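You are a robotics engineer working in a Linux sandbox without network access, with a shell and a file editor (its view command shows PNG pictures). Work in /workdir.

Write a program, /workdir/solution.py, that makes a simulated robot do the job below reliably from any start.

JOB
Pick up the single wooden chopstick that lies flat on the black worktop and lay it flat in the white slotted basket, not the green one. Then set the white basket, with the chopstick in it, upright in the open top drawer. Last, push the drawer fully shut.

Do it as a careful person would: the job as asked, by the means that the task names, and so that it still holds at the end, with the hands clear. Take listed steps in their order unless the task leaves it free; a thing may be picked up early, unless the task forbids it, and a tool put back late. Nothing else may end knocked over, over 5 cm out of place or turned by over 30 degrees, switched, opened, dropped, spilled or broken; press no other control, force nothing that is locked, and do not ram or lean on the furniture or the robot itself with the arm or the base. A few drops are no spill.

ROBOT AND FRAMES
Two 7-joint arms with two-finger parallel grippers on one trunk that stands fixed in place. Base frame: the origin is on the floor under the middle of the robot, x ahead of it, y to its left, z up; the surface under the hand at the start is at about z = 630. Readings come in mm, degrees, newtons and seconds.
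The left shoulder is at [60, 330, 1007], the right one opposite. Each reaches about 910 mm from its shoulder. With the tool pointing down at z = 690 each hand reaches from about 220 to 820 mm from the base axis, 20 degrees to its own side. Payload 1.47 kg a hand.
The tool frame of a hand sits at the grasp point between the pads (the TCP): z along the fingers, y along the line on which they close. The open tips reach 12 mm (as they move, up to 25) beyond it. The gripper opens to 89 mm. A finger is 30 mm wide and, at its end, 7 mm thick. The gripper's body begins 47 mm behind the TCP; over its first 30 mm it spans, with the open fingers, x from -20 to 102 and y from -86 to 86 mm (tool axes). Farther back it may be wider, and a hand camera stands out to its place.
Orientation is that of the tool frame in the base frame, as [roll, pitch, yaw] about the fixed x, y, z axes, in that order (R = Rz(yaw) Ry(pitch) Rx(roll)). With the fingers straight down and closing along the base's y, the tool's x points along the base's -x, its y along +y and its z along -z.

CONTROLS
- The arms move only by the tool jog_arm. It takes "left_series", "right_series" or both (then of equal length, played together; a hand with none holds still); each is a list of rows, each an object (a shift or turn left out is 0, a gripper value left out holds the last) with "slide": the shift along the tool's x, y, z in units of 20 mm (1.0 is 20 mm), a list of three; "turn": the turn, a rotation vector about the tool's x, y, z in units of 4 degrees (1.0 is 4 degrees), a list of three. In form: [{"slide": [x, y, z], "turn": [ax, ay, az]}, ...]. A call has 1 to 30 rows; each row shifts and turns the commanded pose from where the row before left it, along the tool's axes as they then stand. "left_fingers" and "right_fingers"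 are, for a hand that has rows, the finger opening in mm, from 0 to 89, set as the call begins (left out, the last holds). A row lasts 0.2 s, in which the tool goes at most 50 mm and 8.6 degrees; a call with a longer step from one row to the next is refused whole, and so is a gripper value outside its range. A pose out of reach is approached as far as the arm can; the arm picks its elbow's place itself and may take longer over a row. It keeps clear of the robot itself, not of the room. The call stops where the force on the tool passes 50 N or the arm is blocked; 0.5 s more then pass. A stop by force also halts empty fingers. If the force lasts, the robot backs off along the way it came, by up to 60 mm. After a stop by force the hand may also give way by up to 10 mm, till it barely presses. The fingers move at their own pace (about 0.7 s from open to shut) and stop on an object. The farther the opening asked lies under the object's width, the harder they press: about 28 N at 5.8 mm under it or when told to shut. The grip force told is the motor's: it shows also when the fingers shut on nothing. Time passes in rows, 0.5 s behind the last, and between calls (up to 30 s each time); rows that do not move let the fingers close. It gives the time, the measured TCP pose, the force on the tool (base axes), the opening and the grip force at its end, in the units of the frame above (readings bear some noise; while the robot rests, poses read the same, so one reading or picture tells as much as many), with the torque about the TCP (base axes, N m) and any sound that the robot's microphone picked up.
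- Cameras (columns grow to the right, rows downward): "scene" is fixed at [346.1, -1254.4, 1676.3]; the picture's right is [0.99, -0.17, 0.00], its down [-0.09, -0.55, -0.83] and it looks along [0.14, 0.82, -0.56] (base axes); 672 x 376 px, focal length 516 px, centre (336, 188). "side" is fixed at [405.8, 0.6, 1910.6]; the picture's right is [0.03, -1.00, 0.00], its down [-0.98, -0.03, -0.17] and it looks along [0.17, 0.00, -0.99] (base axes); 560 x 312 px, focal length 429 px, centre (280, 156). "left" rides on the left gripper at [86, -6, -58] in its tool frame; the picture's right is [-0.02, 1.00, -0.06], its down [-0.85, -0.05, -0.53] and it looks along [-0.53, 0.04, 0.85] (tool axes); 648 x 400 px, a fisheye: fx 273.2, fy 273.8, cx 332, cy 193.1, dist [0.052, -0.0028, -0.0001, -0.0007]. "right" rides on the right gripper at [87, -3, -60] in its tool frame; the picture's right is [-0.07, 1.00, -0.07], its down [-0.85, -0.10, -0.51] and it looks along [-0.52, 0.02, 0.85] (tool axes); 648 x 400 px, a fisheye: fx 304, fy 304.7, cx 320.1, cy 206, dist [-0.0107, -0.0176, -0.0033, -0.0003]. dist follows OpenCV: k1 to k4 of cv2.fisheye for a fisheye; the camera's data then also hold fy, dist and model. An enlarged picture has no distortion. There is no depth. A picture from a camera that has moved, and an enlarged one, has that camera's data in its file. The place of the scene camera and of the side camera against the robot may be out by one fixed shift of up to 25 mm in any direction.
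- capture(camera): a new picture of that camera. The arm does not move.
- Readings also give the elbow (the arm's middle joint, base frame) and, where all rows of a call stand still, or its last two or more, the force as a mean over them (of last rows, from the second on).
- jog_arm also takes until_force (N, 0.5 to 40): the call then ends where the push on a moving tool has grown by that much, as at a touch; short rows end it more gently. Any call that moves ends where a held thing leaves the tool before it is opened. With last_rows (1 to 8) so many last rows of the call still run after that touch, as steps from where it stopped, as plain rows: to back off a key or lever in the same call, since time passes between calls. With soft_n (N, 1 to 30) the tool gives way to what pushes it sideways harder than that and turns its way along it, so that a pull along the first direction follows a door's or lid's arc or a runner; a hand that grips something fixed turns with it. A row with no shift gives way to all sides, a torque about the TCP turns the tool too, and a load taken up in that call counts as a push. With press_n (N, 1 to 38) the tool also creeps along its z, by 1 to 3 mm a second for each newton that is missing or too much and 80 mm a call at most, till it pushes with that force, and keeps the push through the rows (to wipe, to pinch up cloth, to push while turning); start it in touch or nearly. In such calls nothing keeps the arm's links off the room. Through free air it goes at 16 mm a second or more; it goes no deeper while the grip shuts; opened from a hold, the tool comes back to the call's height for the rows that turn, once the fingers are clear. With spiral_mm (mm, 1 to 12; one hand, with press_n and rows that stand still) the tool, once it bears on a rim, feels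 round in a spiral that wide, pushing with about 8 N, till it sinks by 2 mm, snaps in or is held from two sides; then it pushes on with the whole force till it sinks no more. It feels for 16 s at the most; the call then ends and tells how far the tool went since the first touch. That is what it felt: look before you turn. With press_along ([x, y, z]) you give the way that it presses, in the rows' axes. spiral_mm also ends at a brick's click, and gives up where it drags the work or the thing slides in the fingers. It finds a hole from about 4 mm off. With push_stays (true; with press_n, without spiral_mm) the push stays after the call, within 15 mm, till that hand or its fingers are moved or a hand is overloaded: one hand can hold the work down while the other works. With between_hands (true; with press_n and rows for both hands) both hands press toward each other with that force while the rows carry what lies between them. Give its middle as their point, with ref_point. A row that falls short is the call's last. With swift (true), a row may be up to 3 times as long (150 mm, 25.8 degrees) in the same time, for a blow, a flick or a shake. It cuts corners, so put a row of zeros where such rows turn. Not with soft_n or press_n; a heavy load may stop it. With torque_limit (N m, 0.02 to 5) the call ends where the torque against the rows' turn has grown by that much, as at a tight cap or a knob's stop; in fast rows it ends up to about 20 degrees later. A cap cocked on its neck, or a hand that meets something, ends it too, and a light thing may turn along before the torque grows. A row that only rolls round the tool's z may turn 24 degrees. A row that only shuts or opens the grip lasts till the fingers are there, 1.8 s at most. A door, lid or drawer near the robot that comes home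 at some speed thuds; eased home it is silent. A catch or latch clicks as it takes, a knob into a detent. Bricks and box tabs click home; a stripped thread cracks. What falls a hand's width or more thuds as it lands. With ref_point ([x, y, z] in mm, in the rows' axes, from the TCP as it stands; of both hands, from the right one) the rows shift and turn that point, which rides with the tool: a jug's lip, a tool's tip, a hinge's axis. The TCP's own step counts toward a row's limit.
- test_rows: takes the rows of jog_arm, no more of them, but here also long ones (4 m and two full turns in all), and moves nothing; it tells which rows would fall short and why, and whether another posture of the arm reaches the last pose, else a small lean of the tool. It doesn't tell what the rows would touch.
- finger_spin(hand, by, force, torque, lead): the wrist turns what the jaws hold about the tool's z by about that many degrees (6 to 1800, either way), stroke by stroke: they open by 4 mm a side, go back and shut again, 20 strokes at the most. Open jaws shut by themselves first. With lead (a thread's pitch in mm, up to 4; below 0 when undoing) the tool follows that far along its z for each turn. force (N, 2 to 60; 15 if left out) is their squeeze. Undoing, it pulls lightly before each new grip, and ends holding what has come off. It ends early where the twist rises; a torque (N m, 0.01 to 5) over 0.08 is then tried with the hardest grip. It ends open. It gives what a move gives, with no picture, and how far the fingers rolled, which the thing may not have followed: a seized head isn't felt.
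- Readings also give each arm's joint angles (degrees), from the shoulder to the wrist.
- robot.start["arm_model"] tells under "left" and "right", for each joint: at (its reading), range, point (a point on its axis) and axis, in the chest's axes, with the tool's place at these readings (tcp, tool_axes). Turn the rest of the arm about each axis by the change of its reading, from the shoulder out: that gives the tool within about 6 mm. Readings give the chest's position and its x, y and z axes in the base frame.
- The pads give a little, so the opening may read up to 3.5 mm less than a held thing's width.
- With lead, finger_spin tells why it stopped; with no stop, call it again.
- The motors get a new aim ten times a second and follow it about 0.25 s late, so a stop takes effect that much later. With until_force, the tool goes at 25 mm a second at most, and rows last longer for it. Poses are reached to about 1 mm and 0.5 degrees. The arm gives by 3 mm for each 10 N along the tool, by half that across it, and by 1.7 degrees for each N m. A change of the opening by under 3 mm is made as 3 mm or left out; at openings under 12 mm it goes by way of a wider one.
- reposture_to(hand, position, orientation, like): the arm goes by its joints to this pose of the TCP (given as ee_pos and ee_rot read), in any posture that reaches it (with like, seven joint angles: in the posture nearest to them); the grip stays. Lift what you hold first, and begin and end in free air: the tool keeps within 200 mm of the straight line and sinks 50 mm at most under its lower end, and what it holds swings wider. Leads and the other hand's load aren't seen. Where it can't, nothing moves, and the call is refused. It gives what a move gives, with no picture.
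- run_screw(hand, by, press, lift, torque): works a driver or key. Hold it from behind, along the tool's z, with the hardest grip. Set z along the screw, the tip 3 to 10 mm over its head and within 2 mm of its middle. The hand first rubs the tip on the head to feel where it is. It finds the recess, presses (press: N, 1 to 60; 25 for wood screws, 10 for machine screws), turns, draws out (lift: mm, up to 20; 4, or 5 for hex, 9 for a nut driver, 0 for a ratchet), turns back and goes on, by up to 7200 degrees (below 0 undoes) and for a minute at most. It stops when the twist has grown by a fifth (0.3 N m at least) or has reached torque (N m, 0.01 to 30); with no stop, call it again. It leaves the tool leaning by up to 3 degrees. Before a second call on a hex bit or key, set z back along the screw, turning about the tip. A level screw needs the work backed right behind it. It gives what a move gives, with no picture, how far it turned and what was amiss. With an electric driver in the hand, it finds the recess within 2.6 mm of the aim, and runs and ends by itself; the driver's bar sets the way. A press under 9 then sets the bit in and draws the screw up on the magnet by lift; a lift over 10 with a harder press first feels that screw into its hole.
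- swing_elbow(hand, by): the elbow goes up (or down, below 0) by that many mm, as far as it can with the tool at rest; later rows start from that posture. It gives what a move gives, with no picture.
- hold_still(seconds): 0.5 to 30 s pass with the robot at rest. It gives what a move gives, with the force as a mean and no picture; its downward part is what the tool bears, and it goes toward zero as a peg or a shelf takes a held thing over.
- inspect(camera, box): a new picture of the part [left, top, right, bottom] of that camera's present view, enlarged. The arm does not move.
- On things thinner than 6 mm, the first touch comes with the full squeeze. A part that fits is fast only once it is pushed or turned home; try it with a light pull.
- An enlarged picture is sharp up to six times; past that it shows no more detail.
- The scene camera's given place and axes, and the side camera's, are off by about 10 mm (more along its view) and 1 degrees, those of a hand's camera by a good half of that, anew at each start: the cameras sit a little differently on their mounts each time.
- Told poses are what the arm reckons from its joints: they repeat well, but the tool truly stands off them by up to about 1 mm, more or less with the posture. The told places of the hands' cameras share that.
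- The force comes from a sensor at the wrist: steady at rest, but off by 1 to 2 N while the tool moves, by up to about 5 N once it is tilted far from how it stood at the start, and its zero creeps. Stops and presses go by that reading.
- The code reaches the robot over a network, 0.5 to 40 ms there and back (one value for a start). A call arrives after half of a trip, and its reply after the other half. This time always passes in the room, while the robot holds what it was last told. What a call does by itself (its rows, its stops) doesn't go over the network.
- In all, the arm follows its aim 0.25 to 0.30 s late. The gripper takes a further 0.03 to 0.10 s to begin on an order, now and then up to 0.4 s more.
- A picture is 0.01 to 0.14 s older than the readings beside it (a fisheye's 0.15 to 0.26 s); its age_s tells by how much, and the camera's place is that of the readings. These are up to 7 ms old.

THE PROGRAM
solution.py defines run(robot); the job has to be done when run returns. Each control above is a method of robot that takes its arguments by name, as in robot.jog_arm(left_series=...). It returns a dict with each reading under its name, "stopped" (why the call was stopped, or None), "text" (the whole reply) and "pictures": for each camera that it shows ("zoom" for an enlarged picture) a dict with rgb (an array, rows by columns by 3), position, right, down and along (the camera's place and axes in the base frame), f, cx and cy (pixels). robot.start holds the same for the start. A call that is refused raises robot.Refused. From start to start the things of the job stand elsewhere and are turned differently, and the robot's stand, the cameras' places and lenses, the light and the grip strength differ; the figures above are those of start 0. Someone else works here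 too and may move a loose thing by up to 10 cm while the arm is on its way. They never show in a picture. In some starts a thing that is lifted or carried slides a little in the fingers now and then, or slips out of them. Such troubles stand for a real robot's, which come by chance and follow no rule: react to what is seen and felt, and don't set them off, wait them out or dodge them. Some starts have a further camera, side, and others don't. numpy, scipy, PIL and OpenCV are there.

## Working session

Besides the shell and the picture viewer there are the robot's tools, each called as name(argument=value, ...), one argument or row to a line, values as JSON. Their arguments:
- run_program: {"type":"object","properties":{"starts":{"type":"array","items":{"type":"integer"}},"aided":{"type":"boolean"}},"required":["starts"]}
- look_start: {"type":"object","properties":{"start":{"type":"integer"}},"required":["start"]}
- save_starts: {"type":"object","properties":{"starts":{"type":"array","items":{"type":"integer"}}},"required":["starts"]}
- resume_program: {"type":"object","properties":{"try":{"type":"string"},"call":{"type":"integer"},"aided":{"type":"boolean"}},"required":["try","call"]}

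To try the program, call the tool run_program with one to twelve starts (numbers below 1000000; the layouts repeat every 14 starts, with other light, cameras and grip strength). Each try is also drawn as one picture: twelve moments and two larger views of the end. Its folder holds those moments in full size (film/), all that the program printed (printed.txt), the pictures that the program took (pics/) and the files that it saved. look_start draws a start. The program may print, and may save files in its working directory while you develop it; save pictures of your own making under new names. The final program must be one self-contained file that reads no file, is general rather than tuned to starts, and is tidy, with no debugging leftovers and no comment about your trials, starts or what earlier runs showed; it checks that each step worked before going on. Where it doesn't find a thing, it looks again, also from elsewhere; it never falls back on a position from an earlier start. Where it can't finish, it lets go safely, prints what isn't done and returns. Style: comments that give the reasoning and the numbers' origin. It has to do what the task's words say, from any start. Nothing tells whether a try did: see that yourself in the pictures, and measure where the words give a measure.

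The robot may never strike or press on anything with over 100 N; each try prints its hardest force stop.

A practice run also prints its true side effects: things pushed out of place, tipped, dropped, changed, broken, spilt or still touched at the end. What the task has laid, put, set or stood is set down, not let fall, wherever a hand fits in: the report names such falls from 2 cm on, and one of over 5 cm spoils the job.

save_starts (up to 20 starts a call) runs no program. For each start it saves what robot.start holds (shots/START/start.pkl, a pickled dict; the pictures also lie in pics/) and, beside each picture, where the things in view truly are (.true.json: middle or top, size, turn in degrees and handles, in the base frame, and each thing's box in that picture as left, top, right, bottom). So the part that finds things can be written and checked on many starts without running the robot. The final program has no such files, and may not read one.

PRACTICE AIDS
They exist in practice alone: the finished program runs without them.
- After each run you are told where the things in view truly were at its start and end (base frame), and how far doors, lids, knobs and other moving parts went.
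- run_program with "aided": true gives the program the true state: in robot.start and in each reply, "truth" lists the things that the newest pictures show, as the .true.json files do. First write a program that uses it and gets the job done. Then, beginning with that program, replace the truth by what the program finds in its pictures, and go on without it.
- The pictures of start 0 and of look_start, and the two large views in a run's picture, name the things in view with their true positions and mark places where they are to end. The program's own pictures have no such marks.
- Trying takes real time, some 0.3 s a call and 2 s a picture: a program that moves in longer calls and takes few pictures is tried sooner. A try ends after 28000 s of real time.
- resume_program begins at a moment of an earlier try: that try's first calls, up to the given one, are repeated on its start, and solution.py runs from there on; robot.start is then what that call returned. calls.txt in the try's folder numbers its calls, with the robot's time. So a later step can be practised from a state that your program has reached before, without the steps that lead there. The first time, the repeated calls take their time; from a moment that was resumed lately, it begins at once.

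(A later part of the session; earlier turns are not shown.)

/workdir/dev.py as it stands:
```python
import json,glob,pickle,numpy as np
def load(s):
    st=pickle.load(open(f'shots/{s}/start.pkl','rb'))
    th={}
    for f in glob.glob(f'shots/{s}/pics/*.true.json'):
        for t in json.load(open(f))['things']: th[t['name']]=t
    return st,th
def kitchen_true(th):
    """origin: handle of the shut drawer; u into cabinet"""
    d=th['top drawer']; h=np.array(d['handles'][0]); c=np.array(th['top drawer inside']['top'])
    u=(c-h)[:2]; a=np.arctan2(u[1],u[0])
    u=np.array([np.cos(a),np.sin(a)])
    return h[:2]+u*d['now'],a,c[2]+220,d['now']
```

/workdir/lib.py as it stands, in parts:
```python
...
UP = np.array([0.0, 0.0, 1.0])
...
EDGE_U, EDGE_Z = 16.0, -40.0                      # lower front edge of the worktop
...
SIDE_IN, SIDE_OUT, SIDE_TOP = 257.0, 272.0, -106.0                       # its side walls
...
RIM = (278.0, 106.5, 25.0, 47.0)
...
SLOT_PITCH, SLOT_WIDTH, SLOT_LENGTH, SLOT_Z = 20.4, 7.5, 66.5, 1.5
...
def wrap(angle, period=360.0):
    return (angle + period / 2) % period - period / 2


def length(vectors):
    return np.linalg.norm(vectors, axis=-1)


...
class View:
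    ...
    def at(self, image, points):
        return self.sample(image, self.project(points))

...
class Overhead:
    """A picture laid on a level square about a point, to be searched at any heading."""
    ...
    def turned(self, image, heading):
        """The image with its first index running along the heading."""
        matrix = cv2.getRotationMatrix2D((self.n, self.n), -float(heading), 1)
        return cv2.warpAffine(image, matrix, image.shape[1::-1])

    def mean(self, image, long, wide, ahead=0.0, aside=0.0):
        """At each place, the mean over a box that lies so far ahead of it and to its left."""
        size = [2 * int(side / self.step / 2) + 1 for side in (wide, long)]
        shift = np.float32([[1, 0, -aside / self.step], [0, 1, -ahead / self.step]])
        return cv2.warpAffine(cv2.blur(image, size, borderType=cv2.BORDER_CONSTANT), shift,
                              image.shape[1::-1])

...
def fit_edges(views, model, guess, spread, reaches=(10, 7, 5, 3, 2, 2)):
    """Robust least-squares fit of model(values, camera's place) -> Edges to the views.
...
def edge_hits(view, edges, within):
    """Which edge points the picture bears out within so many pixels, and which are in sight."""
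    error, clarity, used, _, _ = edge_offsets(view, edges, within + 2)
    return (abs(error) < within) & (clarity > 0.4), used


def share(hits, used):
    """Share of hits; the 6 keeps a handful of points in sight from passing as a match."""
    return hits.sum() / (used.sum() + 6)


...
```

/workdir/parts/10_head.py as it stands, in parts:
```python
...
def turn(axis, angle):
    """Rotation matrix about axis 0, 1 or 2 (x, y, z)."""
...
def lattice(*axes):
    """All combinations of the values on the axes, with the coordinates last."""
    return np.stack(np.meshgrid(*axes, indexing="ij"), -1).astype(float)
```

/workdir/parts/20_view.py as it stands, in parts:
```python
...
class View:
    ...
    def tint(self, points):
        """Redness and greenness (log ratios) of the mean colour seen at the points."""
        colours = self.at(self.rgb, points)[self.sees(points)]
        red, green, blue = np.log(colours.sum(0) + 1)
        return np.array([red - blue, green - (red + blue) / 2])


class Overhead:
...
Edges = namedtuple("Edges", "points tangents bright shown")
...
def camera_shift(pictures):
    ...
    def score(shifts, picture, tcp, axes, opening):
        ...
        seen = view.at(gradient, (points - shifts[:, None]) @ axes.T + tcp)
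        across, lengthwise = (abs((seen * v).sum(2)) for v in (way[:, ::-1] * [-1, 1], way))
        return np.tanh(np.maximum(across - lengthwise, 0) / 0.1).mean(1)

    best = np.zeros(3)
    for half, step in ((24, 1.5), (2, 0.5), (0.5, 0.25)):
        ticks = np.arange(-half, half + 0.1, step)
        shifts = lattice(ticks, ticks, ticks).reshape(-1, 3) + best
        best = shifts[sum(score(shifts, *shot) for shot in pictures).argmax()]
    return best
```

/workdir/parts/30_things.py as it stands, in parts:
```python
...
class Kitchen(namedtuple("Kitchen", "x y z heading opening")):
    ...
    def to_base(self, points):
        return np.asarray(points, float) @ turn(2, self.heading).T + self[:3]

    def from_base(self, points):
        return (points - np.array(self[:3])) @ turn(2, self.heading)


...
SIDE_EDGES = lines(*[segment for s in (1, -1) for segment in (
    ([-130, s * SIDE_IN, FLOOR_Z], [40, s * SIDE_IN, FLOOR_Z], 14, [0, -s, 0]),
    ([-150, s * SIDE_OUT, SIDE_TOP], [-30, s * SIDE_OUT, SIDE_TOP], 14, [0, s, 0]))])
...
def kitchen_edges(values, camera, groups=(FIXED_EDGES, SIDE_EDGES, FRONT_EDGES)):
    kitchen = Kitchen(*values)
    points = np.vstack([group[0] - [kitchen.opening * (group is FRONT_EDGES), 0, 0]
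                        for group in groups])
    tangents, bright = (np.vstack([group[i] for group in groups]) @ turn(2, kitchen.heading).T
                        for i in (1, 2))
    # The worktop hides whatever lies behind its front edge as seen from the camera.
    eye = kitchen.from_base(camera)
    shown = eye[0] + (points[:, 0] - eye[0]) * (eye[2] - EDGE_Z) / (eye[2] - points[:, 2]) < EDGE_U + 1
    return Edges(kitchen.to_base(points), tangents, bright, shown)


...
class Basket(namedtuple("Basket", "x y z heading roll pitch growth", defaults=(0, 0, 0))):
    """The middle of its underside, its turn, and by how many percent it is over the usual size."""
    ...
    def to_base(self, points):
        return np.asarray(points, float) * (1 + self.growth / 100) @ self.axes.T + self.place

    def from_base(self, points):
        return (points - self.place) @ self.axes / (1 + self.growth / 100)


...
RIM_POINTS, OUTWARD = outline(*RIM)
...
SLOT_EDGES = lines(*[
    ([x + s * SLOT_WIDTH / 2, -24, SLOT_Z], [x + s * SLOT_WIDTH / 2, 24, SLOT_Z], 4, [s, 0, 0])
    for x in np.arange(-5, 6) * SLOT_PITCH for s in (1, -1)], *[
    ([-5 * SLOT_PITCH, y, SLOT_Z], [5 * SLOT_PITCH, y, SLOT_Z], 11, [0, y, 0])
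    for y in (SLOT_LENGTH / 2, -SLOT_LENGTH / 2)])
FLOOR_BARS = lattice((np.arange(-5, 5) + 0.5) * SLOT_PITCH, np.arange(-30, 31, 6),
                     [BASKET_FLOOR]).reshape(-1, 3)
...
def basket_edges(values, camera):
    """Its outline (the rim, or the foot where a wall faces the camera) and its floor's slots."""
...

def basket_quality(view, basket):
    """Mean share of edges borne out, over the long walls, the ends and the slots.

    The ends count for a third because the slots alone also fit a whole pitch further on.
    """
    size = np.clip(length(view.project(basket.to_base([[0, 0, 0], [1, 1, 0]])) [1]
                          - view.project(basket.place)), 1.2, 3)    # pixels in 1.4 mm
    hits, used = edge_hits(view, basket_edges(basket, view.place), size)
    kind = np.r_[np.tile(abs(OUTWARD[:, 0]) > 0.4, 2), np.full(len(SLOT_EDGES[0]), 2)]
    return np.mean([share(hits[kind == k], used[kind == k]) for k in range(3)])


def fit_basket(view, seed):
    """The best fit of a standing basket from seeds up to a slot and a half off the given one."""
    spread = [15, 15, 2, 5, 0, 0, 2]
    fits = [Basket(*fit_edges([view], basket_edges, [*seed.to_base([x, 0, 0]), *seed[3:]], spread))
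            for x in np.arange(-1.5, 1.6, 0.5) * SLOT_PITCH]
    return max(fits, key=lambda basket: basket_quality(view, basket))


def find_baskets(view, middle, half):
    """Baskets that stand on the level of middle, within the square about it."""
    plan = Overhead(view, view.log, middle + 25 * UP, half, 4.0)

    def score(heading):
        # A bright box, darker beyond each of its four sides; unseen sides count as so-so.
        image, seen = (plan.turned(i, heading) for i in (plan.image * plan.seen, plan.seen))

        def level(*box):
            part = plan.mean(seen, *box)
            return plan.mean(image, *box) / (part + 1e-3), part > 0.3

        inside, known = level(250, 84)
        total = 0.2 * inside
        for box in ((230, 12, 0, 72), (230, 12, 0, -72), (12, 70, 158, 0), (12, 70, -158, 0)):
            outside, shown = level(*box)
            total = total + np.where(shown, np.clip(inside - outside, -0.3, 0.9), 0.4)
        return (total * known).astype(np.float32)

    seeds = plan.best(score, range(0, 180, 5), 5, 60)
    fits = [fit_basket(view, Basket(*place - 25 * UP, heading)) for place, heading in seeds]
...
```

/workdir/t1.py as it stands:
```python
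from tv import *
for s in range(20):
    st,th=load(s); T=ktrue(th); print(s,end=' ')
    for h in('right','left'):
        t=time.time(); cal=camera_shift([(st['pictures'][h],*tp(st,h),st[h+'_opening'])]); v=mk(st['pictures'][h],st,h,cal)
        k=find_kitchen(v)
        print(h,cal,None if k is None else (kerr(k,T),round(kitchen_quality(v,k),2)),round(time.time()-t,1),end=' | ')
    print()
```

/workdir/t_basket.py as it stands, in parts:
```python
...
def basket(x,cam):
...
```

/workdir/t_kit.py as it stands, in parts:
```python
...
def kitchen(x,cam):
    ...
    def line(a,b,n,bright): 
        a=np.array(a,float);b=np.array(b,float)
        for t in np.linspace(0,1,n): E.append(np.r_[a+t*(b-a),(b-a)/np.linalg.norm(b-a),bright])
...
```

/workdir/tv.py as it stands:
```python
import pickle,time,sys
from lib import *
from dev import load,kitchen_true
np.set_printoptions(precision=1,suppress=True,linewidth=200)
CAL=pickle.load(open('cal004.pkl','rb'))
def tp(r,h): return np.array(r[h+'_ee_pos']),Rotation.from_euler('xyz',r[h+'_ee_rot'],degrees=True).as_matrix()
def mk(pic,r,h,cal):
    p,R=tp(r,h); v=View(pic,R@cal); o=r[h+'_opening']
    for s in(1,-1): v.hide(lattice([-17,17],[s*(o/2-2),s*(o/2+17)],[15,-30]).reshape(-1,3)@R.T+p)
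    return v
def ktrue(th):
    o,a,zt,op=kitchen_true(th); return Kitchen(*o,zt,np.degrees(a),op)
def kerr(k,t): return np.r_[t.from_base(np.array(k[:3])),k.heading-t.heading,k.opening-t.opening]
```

View /workdir/viz/a.png

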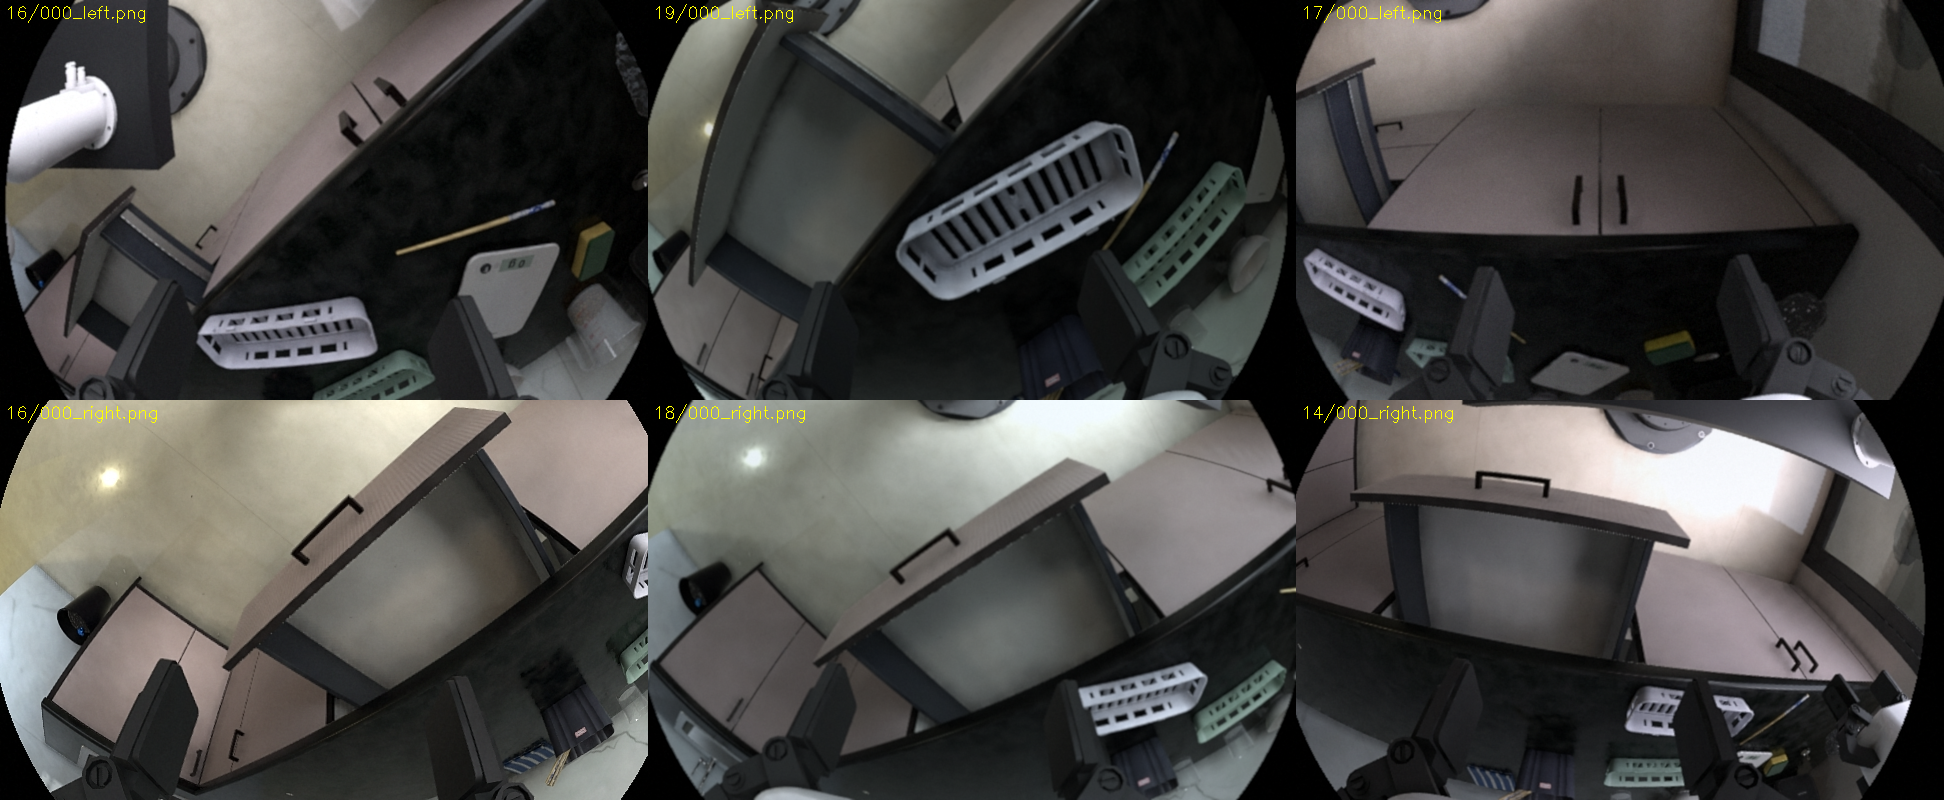

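```bash
cd /workdir; python - <<'E'
import re
p='parts/30_things.py'; s=open(p).read()
old=s[s.index("    # The worktop hides whatever"):s.index("    return Edges(kitchen.to_base(points)")]
new='''    # The worktop hides what lies behind its edge; a side wall seen edge-on or from outside
    # does not show its foot.
    eye = kitchen.from_base(camera)
    sight_u = eye[0] + (points[:, 0] - eye[0]) * (eye[2] - EDGE_Z) / (eye[2] - points[:, 2])
    on_side = np.hstack([np.full(len(group[0]), group is SIDE_EDGES) for group in groups])
    shown = (sight_u < EDGE_U + 1) & ~(on_side & (np.sign(points[:, 1]) * eye[1] > SIDE_IN - 60))
'''
s=s.replace(old,new); open(p,'w').write(s)
p='parts/20_view.py'; s=open(p).read()
s=s.replace('''        best = shifts[sum(score(shifts, *shot) for shot in pictures).argmax()]
''','''        doubt = 0.2 * (length(shifts) / 25) ** 2    # of two like matches the smaller shift wins
        best = shifts[(sum(score(shifts, *shot) for shot in pictures) - doubt * (half > 2)).argmax()]
''')
open(p,'w').write(s)
E
cat parts/[123]*.py > lib.py; python t1.py 2>&1 | sed 's/np.float64//g; s/array//g' | sed -n '5p;12p;15p;17p;19p;20p'
cat > t2.py <<'E'
from tv import *
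import glob
for d in sorted(glob.glob('runs/004_*'),key=lambda d:int(d.split('start')[1])):
    s=int(d.split('start')[1]); st,th=load(s); T=ktrue(th); S=pickle.load(open(d+'/probe.pkl','rb'))
    for k in ('survey','slot0','slot1'):
        v=mk(S[k]['pic'],S[k]['r'],'left',CAL[s,'left']); tt={t['name']:t for t in S[k]['truth']}
        if 'white basket' not in tt: continue
        b=tt['white basket']; tb=Basket(*b['top'][:2],T.z,b['yaw'])
        t=time.time(); F=find_baskets(v,T.to_base([150,450,0]),450); t=time.time()-t
        print(s,k,round(t,1),end=' ')
        for f in sorted(F,key=lambda f:-basket_quality(v,f))[:4]:
            e=tb.from_base(f.place); q=basket_quality(v,f)
            try: g=v.tint(f.to_base(FLOOR_BARS))
            except Exception: g=0
            print('q%.2f'%q,np.r_[e,wrap(f.heading-tb.heading,180),f.growth] if length(e)<60 else T.from_base(f.place)[:2].round(),'g%.2f'%g[1],end=' | ')
        print()
E
python t2.py
```

```text
4 right [-3.5 -2.8  4.8] (([  5.2,   5.1, -10.3,  -0.7,   3.7]), (0.82)) 0.7 | left [ 1.8  5.8 -9.8] (([-6.8,  7.1,  9.3,  0.1,  1.7]), (0.76)) 0.7 | 
11 right [-5.8  1.   4. ] (([ 1.2,  3.3, -1.7, -1. ,  0.6]), (0.79)) 0.7 | left [ 0.5  1.  -0.5] (([ 4. , 11.6, -3.1, -0.5,  1.3]), (0.72)) 0.7 | 
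14 right [ 0.8  4.2 -5.8] (([-6.8, -8. , -0.5, -0.7, -1.2]), (0.6)) 0.8 | left [ 0.8  0.8 -6.8] None 0.6 | 
16 right [-4.   2.   7.2] (([-26.8,  21.6,  14.3,  -0.3, -15.6]), (0.63)) 0.6 | left [-4.2 -1.2  4.8] None 0.7 | 
18 right [  6.8   5.2 -10.5] (([-10.6,  15.3,   7.3,   0.1,  -7.3]), (0.66)) 0.6 | left [-2.5  3.8 11. ] None 0.6 | 
19 right [-2.   4.5 -1.2] (([ 1. , -7.9,  0.5, -0.4,  0.7]), (0.69)) 0.7 | left [-5.2 -2.2  2.2] (([ -0. , 526.7,  -8.8,   0.3,   7.3]), (0.35)) 0.6 | 
0 survey 0.4 q0.76 [-0.8 -3.2  0.8 -0.1  0. ] g-0.06 | q0.76 [-1.2  0.8 -1.5 -0.1  0.7] g-0.06 | q0.24 [126. 527.] g-0.07 | q0.23 [122. 329.] g-0.07 | 
0 slot0 0.4 q0.51 [376. 447.] g0.13 | q0.38 [425. 708.] g-0.01 | q0.20 [ 22.   41.3  -0.8 -23.5  -1.7] g-0.07 | q0.16 [-20.3  41.4  -0.   22.5   0.2] g-0.06 | 
0 slot1 0.4 q0.83 [-0.9  0.2  0.2 -0.2  0.5] g-0.06 | q0.53 [376. 446.] g0.12 | q0.37 [308. 722.] g-0.01 | q0.19 [-27.1  40.5  -1.2  22.9  -2.5] g-0.06 | 
1 survey 0.4 q0.79 [372. 447.] g0.18 | q0.32 [119. 300.] g-0.01 | q0.31 [288. 740.] g0.05 | q0.26 [-19.8  26.8  -1.5  17.1  -5.9] g-0.01 | 
1 slot0 0.4 q0.84 [ 0.9  1.7  0.  -0.4  0.1] g-0.01 | q0.26 [369. 695.] g0.05 | q0.22 [299. 781.] g0.06 | q0.18 [ -9. 305.] g0.02 | 
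1 slot1 0.4 q0.80 [-1.1  1.3  0.2 -0.6  0.3] g-0.01 | q0.46 [379. 444.] g0.18 | q0.26 [282. 712.] g0.05 | q0.21 [334. 771.] g0.05 | 
2 survey 0.4 q0.85 [-3.7  6.  -0.1  0.4 -0.3] g-0.04 | q0.36 [-73. 213.] g0.00 | q0.23 [173. 561.] g-0.04 | q0.22 [147. 646.] g-0.03 | 
2 slot0 0.4 q0.85 [-0.5  1.1  0.2  0.4  0.5] g-0.04 | q0.52 [40.5  1.4  0.2  0.3  0.4] g-0.04 | q0.18 [ -8. 500.] g-0.02 | q0.17 [-62. 214.] g0.00 | 
2 slot1 0.4 q0.85 [1.  0.6 0.1 0.2 0.1] g-0.04 | q0.75 [375. 448.] g0.13 | q0.55 [164. 542.] g-0.04 | q0.18 [162. 639.] g-0.03 | 
3 survey 0.4 q0.47 [-1.6 -6.3 -1.  -7.4 -0.3] g-0.04 | q0.32 [179. 145.] g-0.04 | q0.29 [-72. 215.] g0.02 | q0.24 [-12.2  41.2  -0.8  27.   -3.1] g-0.04 | 
3 slot0 0.4 q0.86 [-1.5  0.9  0.  -0.2  0.4] g-0.04 | q0.40 [375. 445.] g0.16 | q0.26 [356. 730.] g0.02 | q0.25 [493. 774.] g0.02 | 
3 slot1 0.4 q0.84 [-1.7  2.2 -0.   0.   0.2] g-0.04 | q0.43 [370. 440.] g0.16 | q0.26 [200. 322.] g-0.04 | q0.22 [ 15. 181.] g-0.03 | 
5 survey 0.4 q0.82 [ 1.  -4.  -0.   0.4  0.1] g-0.03 | q0.31 [-1.5 45.  -0.3  6.1 -0.3] g-0.03 | q0.31 [134. 368.] g-0.03 | q0.29 [230. 383.] g-0.02 | 
5 slot0 0.4 q0.83 [ 0.2 -0.5  0.3  0.8  0.9] g-0.02 | q0.69 [377. 449.] g0.16 | q0.33 [-38.5  22.7  -0.3  30.7  -0.7] g-0.02 | q0.22 [  8. 391.] g-0.01 | 
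5 slot1 0.4 q0.77 [ 0.9 -1.   0.1  0.6  0.2] g-0.02 | q0.36 [-19. 291.] g-0.01 | q0.33 [156. 383.] g-0.03 | q0.29 [188. 450.] g-0.03 | 
6 survey 0.5 q0.51 [ 4.2  4.1 -0.3 -0.6 -1.3] g-0.03 | q0.23 [243. 185.] g-0.03 | q0.22 [296. 681.] g0.03 | q0.17 [268. 752.] g0.03 | 
6 slot0 0.4 q0.80 [ 1.9  0.8  0.  -0.3  0.1] g-0.04 | q0.54 [372. 440.] g0.14 | q0.52 [-18.6   0.9  -0.   -0.2  -0. ] g-0.04 | q0.26 [ -9. 238.] g-0.01 | 
6 slot1 0.4 q0.80 [ 1.2 -0.2  0.2 -0.4  0.4] g-0.04 | q0.56 [-19.4   0.    0.2  -0.4   0.3] g-0.04 | q0.46 [375. 442.] g0.14 | q0.30 [ 33. 315.] g-0.02 | 
7 survey 0.4 q0.41 [287. 710.] g0.03 | q0.24 [ 96. 387.] g0.02 | q0.23 [  2.5  29.9   0.2 -27.1  -1.3] g-0.00 | q0.20 [246. 465.] g-0.01 | 
7 slot0 0.5 q0.79 [-1.5  0.4  0.2  0.8  0.4] g-0.00 | q0.42 [421. 691.] g0.03 | q0.27 [-33. 486.] g0.01 | q0.22 [-6.1 39.5 -0.5 22.5 -0.6] g-0.01 | 
7 slot1 0.5 q0.77 [-2.4  0.2  0.3  0.7  0.5] g-0.00 | q0.57 [-23.1   0.    0.3   0.7   0.6] g-0.00 | q0.47 [381. 448.] g0.13 | q0.29 [-32. 437.] g0.05 | 
8 survey 0.5 q0.73 [ 0.7 -4.6 -0.2  0.3  0.2] g0.04 | q0.73 [ 0.6 -4.7 -0.1  0.3  0.2] g0.04 | q0.34 [514. 645.] g0.07 | q0.30 [516. 752.] g0.06 | 
8 slot0 0.4 q0.82 [ 1.3 -2.8  0.2  0.2  0.8] g0.05 | q0.54 [22.  -2.8  0.2  0.3  0.8] g0.05 | q0.39 [-60. 215.] g0.08 | q0.32 [-134.  124.] g0.08 | 
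8 slot1 0.4 q0.83 [-0.1 -2.4 -0.   0.2  0.2] g0.05 | q0.47 [367. 439.] g0.22 | q0.19 [579. 766.] g0.07 | q0.16 [ 24.4  33.8  -1.8 -21.4  -3.8] g0.04 | 
9 survey 0.4 q0.66 [1.1 5.3 0.  1.8 1. ] g0.04 | q0.38 [-61. 214.] g0.09 | q0.27 [100. 337.] g0.04 | q0.25 [187. 267.] g0.03 | 
9 slot0 0.4 q0.54 [44.5  0.9  0.3  0.7  0.8] g0.04 | q0.32 [-21. 454.] g0.07 | q0.28 [-16.5  12.2  -0.9 -15.2  -2.4] g0.04 | q0.25 [193. 294.] g0.04 | 
9 slot1 0.4 q0.85 [0.  0.5 0.1 0.9 0.1] g0.04 | q0.71 [379. 452.] g0.19 | q0.22 [466. 385.] g0.20 | q0.21 [ -9. 388.] g0.07 | 
10 survey 0.4 q0.33 [249. 227.] g-0.07 | q0.30 [-49. 214.] g-0.04 | q0.23 [ 97. 284.] g-0.08 | q0.22 [-313.  852.] g-0.03 | 
10 slot0 0.4 q0.28 [-30. 624.] g-0.06 | q0.20 [ -0. 765.] g-0.05 | q0.19 [338. 767.] g-0.03 | q0.19 [400. 732.] g-0.02 | 
10 slot1 0.4 q0.51 [21.9 -0.7  0.2 -0.6  0.6] g-0.08 | q0.42 [369. 444.] g0.11 | q0.23 [  2.4  23.6  -0.  -13.5   0.1] g-0.07 | q0.21 [-48. 201.] g-0.05 | 
11 survey 0.5 q0.39 [311. 127.] g-0.03 | q0.36 [337. 805.] g0.03 | q0.27 [33.4 -3.3 -1.5 27.6 -3.1] g-0.02 | q0.21 [140. 292.] g-0.02 | 
11 slot0 0.5 q0.30 [-113.  797.] g0.03 | q0.15 [367. 856.] g0.02 | q0.15 [-51. 753.] g0.03 | q0.13 [282. 768.] g0.03 | 
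11 slot1 0.5 q0.79 [ 4.5 -0.   0.9 -0.4  1.8] g-0.03 | q0.46 [384. 447.] g0.13 | q0.45 [46.3 -0.6  0.9 -0.4  2. ] g-0.03 | q0.17 [193. 771.] g0.04 | 
12 survey 0.4 q0.78 [-2.5 -1.4  0.6 -1.6  1.5] g0.03 | q0.30 [-12.3 -53.4  -0.5  -0.1  -1.3] g0.03 | q0.25 [233. 403.] g0.03 | q0.23 [142. 441.] g0.04 | 
12 slot0 0.4 q0.31 [315. 670.] g0.09 | q0.24 [222. 371.] g0.03 | q0.18 [175. 262.] g0.03 | q0.17 [198. 170.] g0.04 | 
12 slot1 0.4 q0.83 [-0.  -2.1  0.8 -0.5  1.8] g0.04 | q0.20 [331. 675.] g0.11 | q0.19 [ 10.2 -53.9  -1.7  20.1  -3.3] g0.03 | q0.17 [236. 445.] g0.04 | 
```

```bash
cd /workdir; python - <<'E'
p='parts/30_things.py'; s=open(p).read()
s=s[:s.index("def basket_quality")]
s+='''def basket_quality(view, basket):
    """Mean share of edges borne out, over the long walls, the ends and the slots.

    The ends count for a third because the slots alone also fit a whole pitch further on.
    A right fit comes to 0.7 or more, one that is a pitch off to 0.55, anything else to 0.4.
    """
    within = np.clip(1.4 * view.focal[0] / length(view.place - basket.place), 1.2, 3)    # 1.4 mm
    hits, used = edge_hits(view, basket_edges(basket, view.place), within)
    kind = np.r_[np.tile(abs(OUTWARD[:, 0]) > 0.4, 2), np.full(len(SLOT_EDGES[0]), 2)]
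    return np.mean([share(hits[kind == k], used[kind == k]) for k in range(3)])


def fit_basket(view, seed, spread=(15, 15, 2, 5, 0, 0, 2)):
    """The best fit near the seed or up to two slots along from it."""
    def from_seeds(basket, shifts, reaches):
        fits = [Basket(*fit_edges([view], basket_edges, [*basket.to_base([x, 0, 0]), *basket[3:]],
                                  spread, reaches)) for x in shifts]
        return max(fits, key=lambda fit: basket_quality(view, fit))

    rough = from_seeds(seed, (0, -7, 7), (14, 10, 7, 5, 3, 2))
    return from_seeds(rough._replace(z=seed.z, growth=seed.growth),
                      np.arange(-2, 3) * SLOT_PITCH, (5, 4, 3, 2, 2))


def find_baskets(view, middle, half):
    """Baskets that stand on the level of middle, within the square about it."""
    plan = Overhead(view, view.log, middle + RIM[3] * UP, half, 4.0)

    def score(heading):
        """Lighter inside each of the rim's four sides than outside; unseen sides count a little."""
        image, seen = (plan.turned(i, heading) for i in (plan.image * plan.seen, plan.seen))

        def level(*box):
            part = plan.mean(seen, *box)
            return plan.mean(image, *box) / (part + 1e-3), part > 0.3

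        total = 0
        for s in (1, -1):
            for inner, outer in (((230, 20, 0, 42 * s), (230, 28, 0, 72 * s)),
                                 ((20, 70, 128 * s, 0), (28, 70, 158 * s, 0))):
                (light, known), (dark, shown) = level(*inner), level(*outer)
                total += np.where(known & shown, np.tanh(light - dark), np.float32(0.25))
        return total

    fits = [fit_basket(view, Basket(*place - RIM[3] * UP, heading))
            for place, heading in plan.best(score, range(0, 180, 4), 5, 45)]
    return [basket for basket in fits if basket_quality(view, basket) > 0.0]


'''
open(p,'w').write(s)
E
cat parts/[123]*.py > lib.py; sed -i 's/\[:4\]:/[:2]:/' t2.py; python t2.py
```

```text
0 survey 0.5 q0.76 [-1.  -2.1  0.1 -0.1  0.3] g-0.06 | q0.76 [-0.8 -2.7  0.6 -0.2  0.1] g-0.06 | 
0 slot0 0.5 q0.84 [-1.2  0.3  0.2 -0.3  0.4] g-0.06 | q0.44 [295. 730.] g-0.01 | 
0 slot1 0.5 q0.84 [-0.9  0.2  0.2 -0.2  0.5] g-0.06 | q0.53 [378. 446.] g0.12 | 
1 survey 0.5 q0.84 [ 3.2 -0.9 -0.   0.  -0.1] g-0.01 | q0.79 [372. 447.] g0.18 | 
1 slot0 0.5 q0.83 [ 1.   1.7  0.1 -0.4  0.2] g-0.01 | q0.55 [21.3  1.4  0.1 -0.4  0.3] g-0.01 | 
1 slot1 0.5 q0.80 [-1.1  1.3  0.2 -0.6  0.4] g-0.01 | q0.63 [ 38. 370.] g-0.01 | 
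2 survey 0.5 q0.85 [-3.8  6.1 -0.1  0.4 -0.3] g-0.04 | q0.39 [243. 518.] g-0.03 | 
2 slot0 0.5 q0.85 [-0.5  1.1  0.2  0.4  0.5] g-0.04 | q0.39 [361. 712.] g0.01 | 
2 slot1 0.5 q0.85 [1.  0.6 0.1 0.2 0.1] g-0.04 | q0.22 [-98. 533.] g-0.02 | 
3 survey 0.5 q0.77 [-1.1  7.3  0.  -0.3  0. ] g-0.04 | q0.27 [-232.  946.] g0.04 | 
3 slot0 0.5 q0.86 [-1.5  1.   0.2 -0.2  0.3] g-0.04 | q0.32 [-45. 234.] g0.02 | 
3 slot1 0.5 q0.84 [-1.7  2.3  0.1  0.   0.2] g-0.04 | q0.84 [-1.7  2.3  0.1  0.   0.2] g-0.04 | 
5 survey 0.5 q0.82 [ 1.  -4.   0.   0.4  0.1] g-0.03 | q0.37 [166. 199.] g-0.03 | 
5 slot0 0.5 q0.83 [ 0.2 -0.5  0.3  0.8  0.9] g-0.02 | q0.70 [378. 449.] g0.16 | 
5 slot1 0.5 q0.77 [ 0.9 -1.1  0.1  0.6  0.2] g-0.02 | q0.77 [ 0.9 -1.1  0.1  0.6  0.2] g-0.02 | 
6 survey 0.5 q0.51 [ 1.3  7.9 -1.5 -0.3 -0.8] g-0.03 | q0.36 [ 37.3 -32.6   3.7 -11.    1.8] g-0.03 | 
6 slot0 0.5 q0.81 [ 1.9  0.8  0.  -0.3  0.1] g-0.04 | q0.54 [22.2  0.6  0.  -0.2  0.1] g-0.04 | 
6 slot1 0.5 q0.82 [ 1.2 -0.2  0.2 -0.4  0.4] g-0.04 | q0.81 [ 1.2 -0.2  0.2 -0.4  0.4] g-0.04 | 
7 survey 0.5 q0.73 [-2.5 -0.1  1.2  0.4  1.1] g-0.00 | q0.45 [350. 792.] g0.03 | 
7 slot0 0.5 q0.79 [-1.6  0.1  0.3  0.7  0.5] g-0.00 | q0.50 [18.7  0.3  0.3  0.7  0.7] g-0.00 | 
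7 slot1 0.5 q0.77 [-2.5  0.2  0.3  0.7  0.5] g-0.00 | q0.77 [-2.5  0.2  0.3  0.7  0.5] g-0.00 | 
8 survey 0.5 q0.73 [ 0.5 -4.7  0.   0.4  0.2] g0.04 | q0.32 [-231.  931.] g0.09 | 
8 slot0 0.5 q0.82 [ 1.2 -2.9  0.3  0.3  0.7] g0.05 | q0.82 [ 1.2 -2.9  0.3  0.3  0.7] g0.05 | 
8 slot1 0.5 q0.83 [-0.2 -2.4  0.1  0.2  0.1] g0.05 | q0.40 [ 18. 107.] g0.05 | 
9 survey 0.5 q0.73 [1.  3.4 0.3 0.7 1.2] g0.04 | q0.70 [1.1 3.4 0.3 0.8 1.2] g0.04 | 
9 slot0 0.5 q0.78 [3.4 0.4 0.2 0.7 0.6] g0.04 | q0.62 [24.   0.7  0.2  0.8  0.6] g0.04 | 
9 slot1 0.5 q0.85 [-0.   0.6  0.1  0.9  0.1] g0.04 | q0.30 [ 62. 300.] g0.09 | 
10 survey 0.5 q0.83 [-3.1  0.8 -0.2 -0.  -0.7] g-0.07 | q0.42 [247. 234.] g-0.07 | 
10 slot0 0.5 q0.80 [381. 448.] g0.14 | q0.27 [455. 747.] g-0.03 | 
10 slot1 0.5 q0.77 [ 1.1 -0.5  0.3 -0.5  0.5] g-0.07 | q0.53 [-19.3  -0.3   0.3  -0.6   0.5] g-0.07 | 
11 survey 0.5 q0.70 [ 6.4 11.4  0.8  0.8  1.9] g-0.02 | q0.39 [312. 126.] g-0.03 | 
11 slot0 0.5 q0.38 [363. 677.] g0.02 | q0.30 [-113.  797.] g0.03 | 
11 slot1 0.5 q0.79 [ 4.4 -0.2  1.1 -0.4  1.8] g-0.03 | q0.52 [-16.2   0.2   1.1  -0.6   1.8] g-0.03 | 
12 survey 0.5 q0.78 [-2.6 -2.8  0.4 -0.7  1.7] g0.03 | q0.28 [-268.  848.] g0.09 | 
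12 slot0 0.5 q0.85 [-3.9 -2.3  0.6 -0.1  1.3] g0.04 | q0.31 [312. 639.] g0.10 | 
12 slot1 0.5 q0.83 [-0.1 -2.   0.9 -0.5  1.7] g0.04 | q0.83 [-0.1 -2.   0.9 -0.5  1.7] g0.04 | 
```

```bash
cd /workdir; cat > t3.py <<'E'
from tv import *
import glob
ims=[]
for d in sorted(glob.glob('runs/004_*'),key=lambda d:int(d.split('start')[1])):
    s=int(d.split('start')[1]); st,th=load(s); T=ktrue(th); S=pickle.load(open(d+'/probe.pkl','rb'))
    row=[]
    for k in ('chop0','survey'):
        v=mk(S[k]['pic'],S[k]['r'],'left',CAL[s,'left']); tt={t['name']:t for t in S[k]['truth']}; c=tt.get('chopstick',th.get('chopstick'))
        P=lattice(np.arange(-150,150,0.35),np.arange(-15,15,0.35),[0])[:,:,0].transpose(1,0,2)@turn(2,c['yaw']).T+c['centre']
        im=(255*(v.at(v.rgb,P)/255)**0.7).astype(np.uint8).copy()
        for x in(-120,-40,0,40,120): cv2.line(im,(int((x+150)/.35),0),(int((x+150)/.35),10),(255,255,0))
        cv2.putText(im,f"{s} {c.get('tilt')}",(2,14),0,.5,(255,255,0)); row.append(im)
    ims.append(np.hstack(row))
cv2.imwrite('viz/a.png',np.vstack(ims)[:,:,::-1])
E
python t3.py
```

```text
(no output)
```

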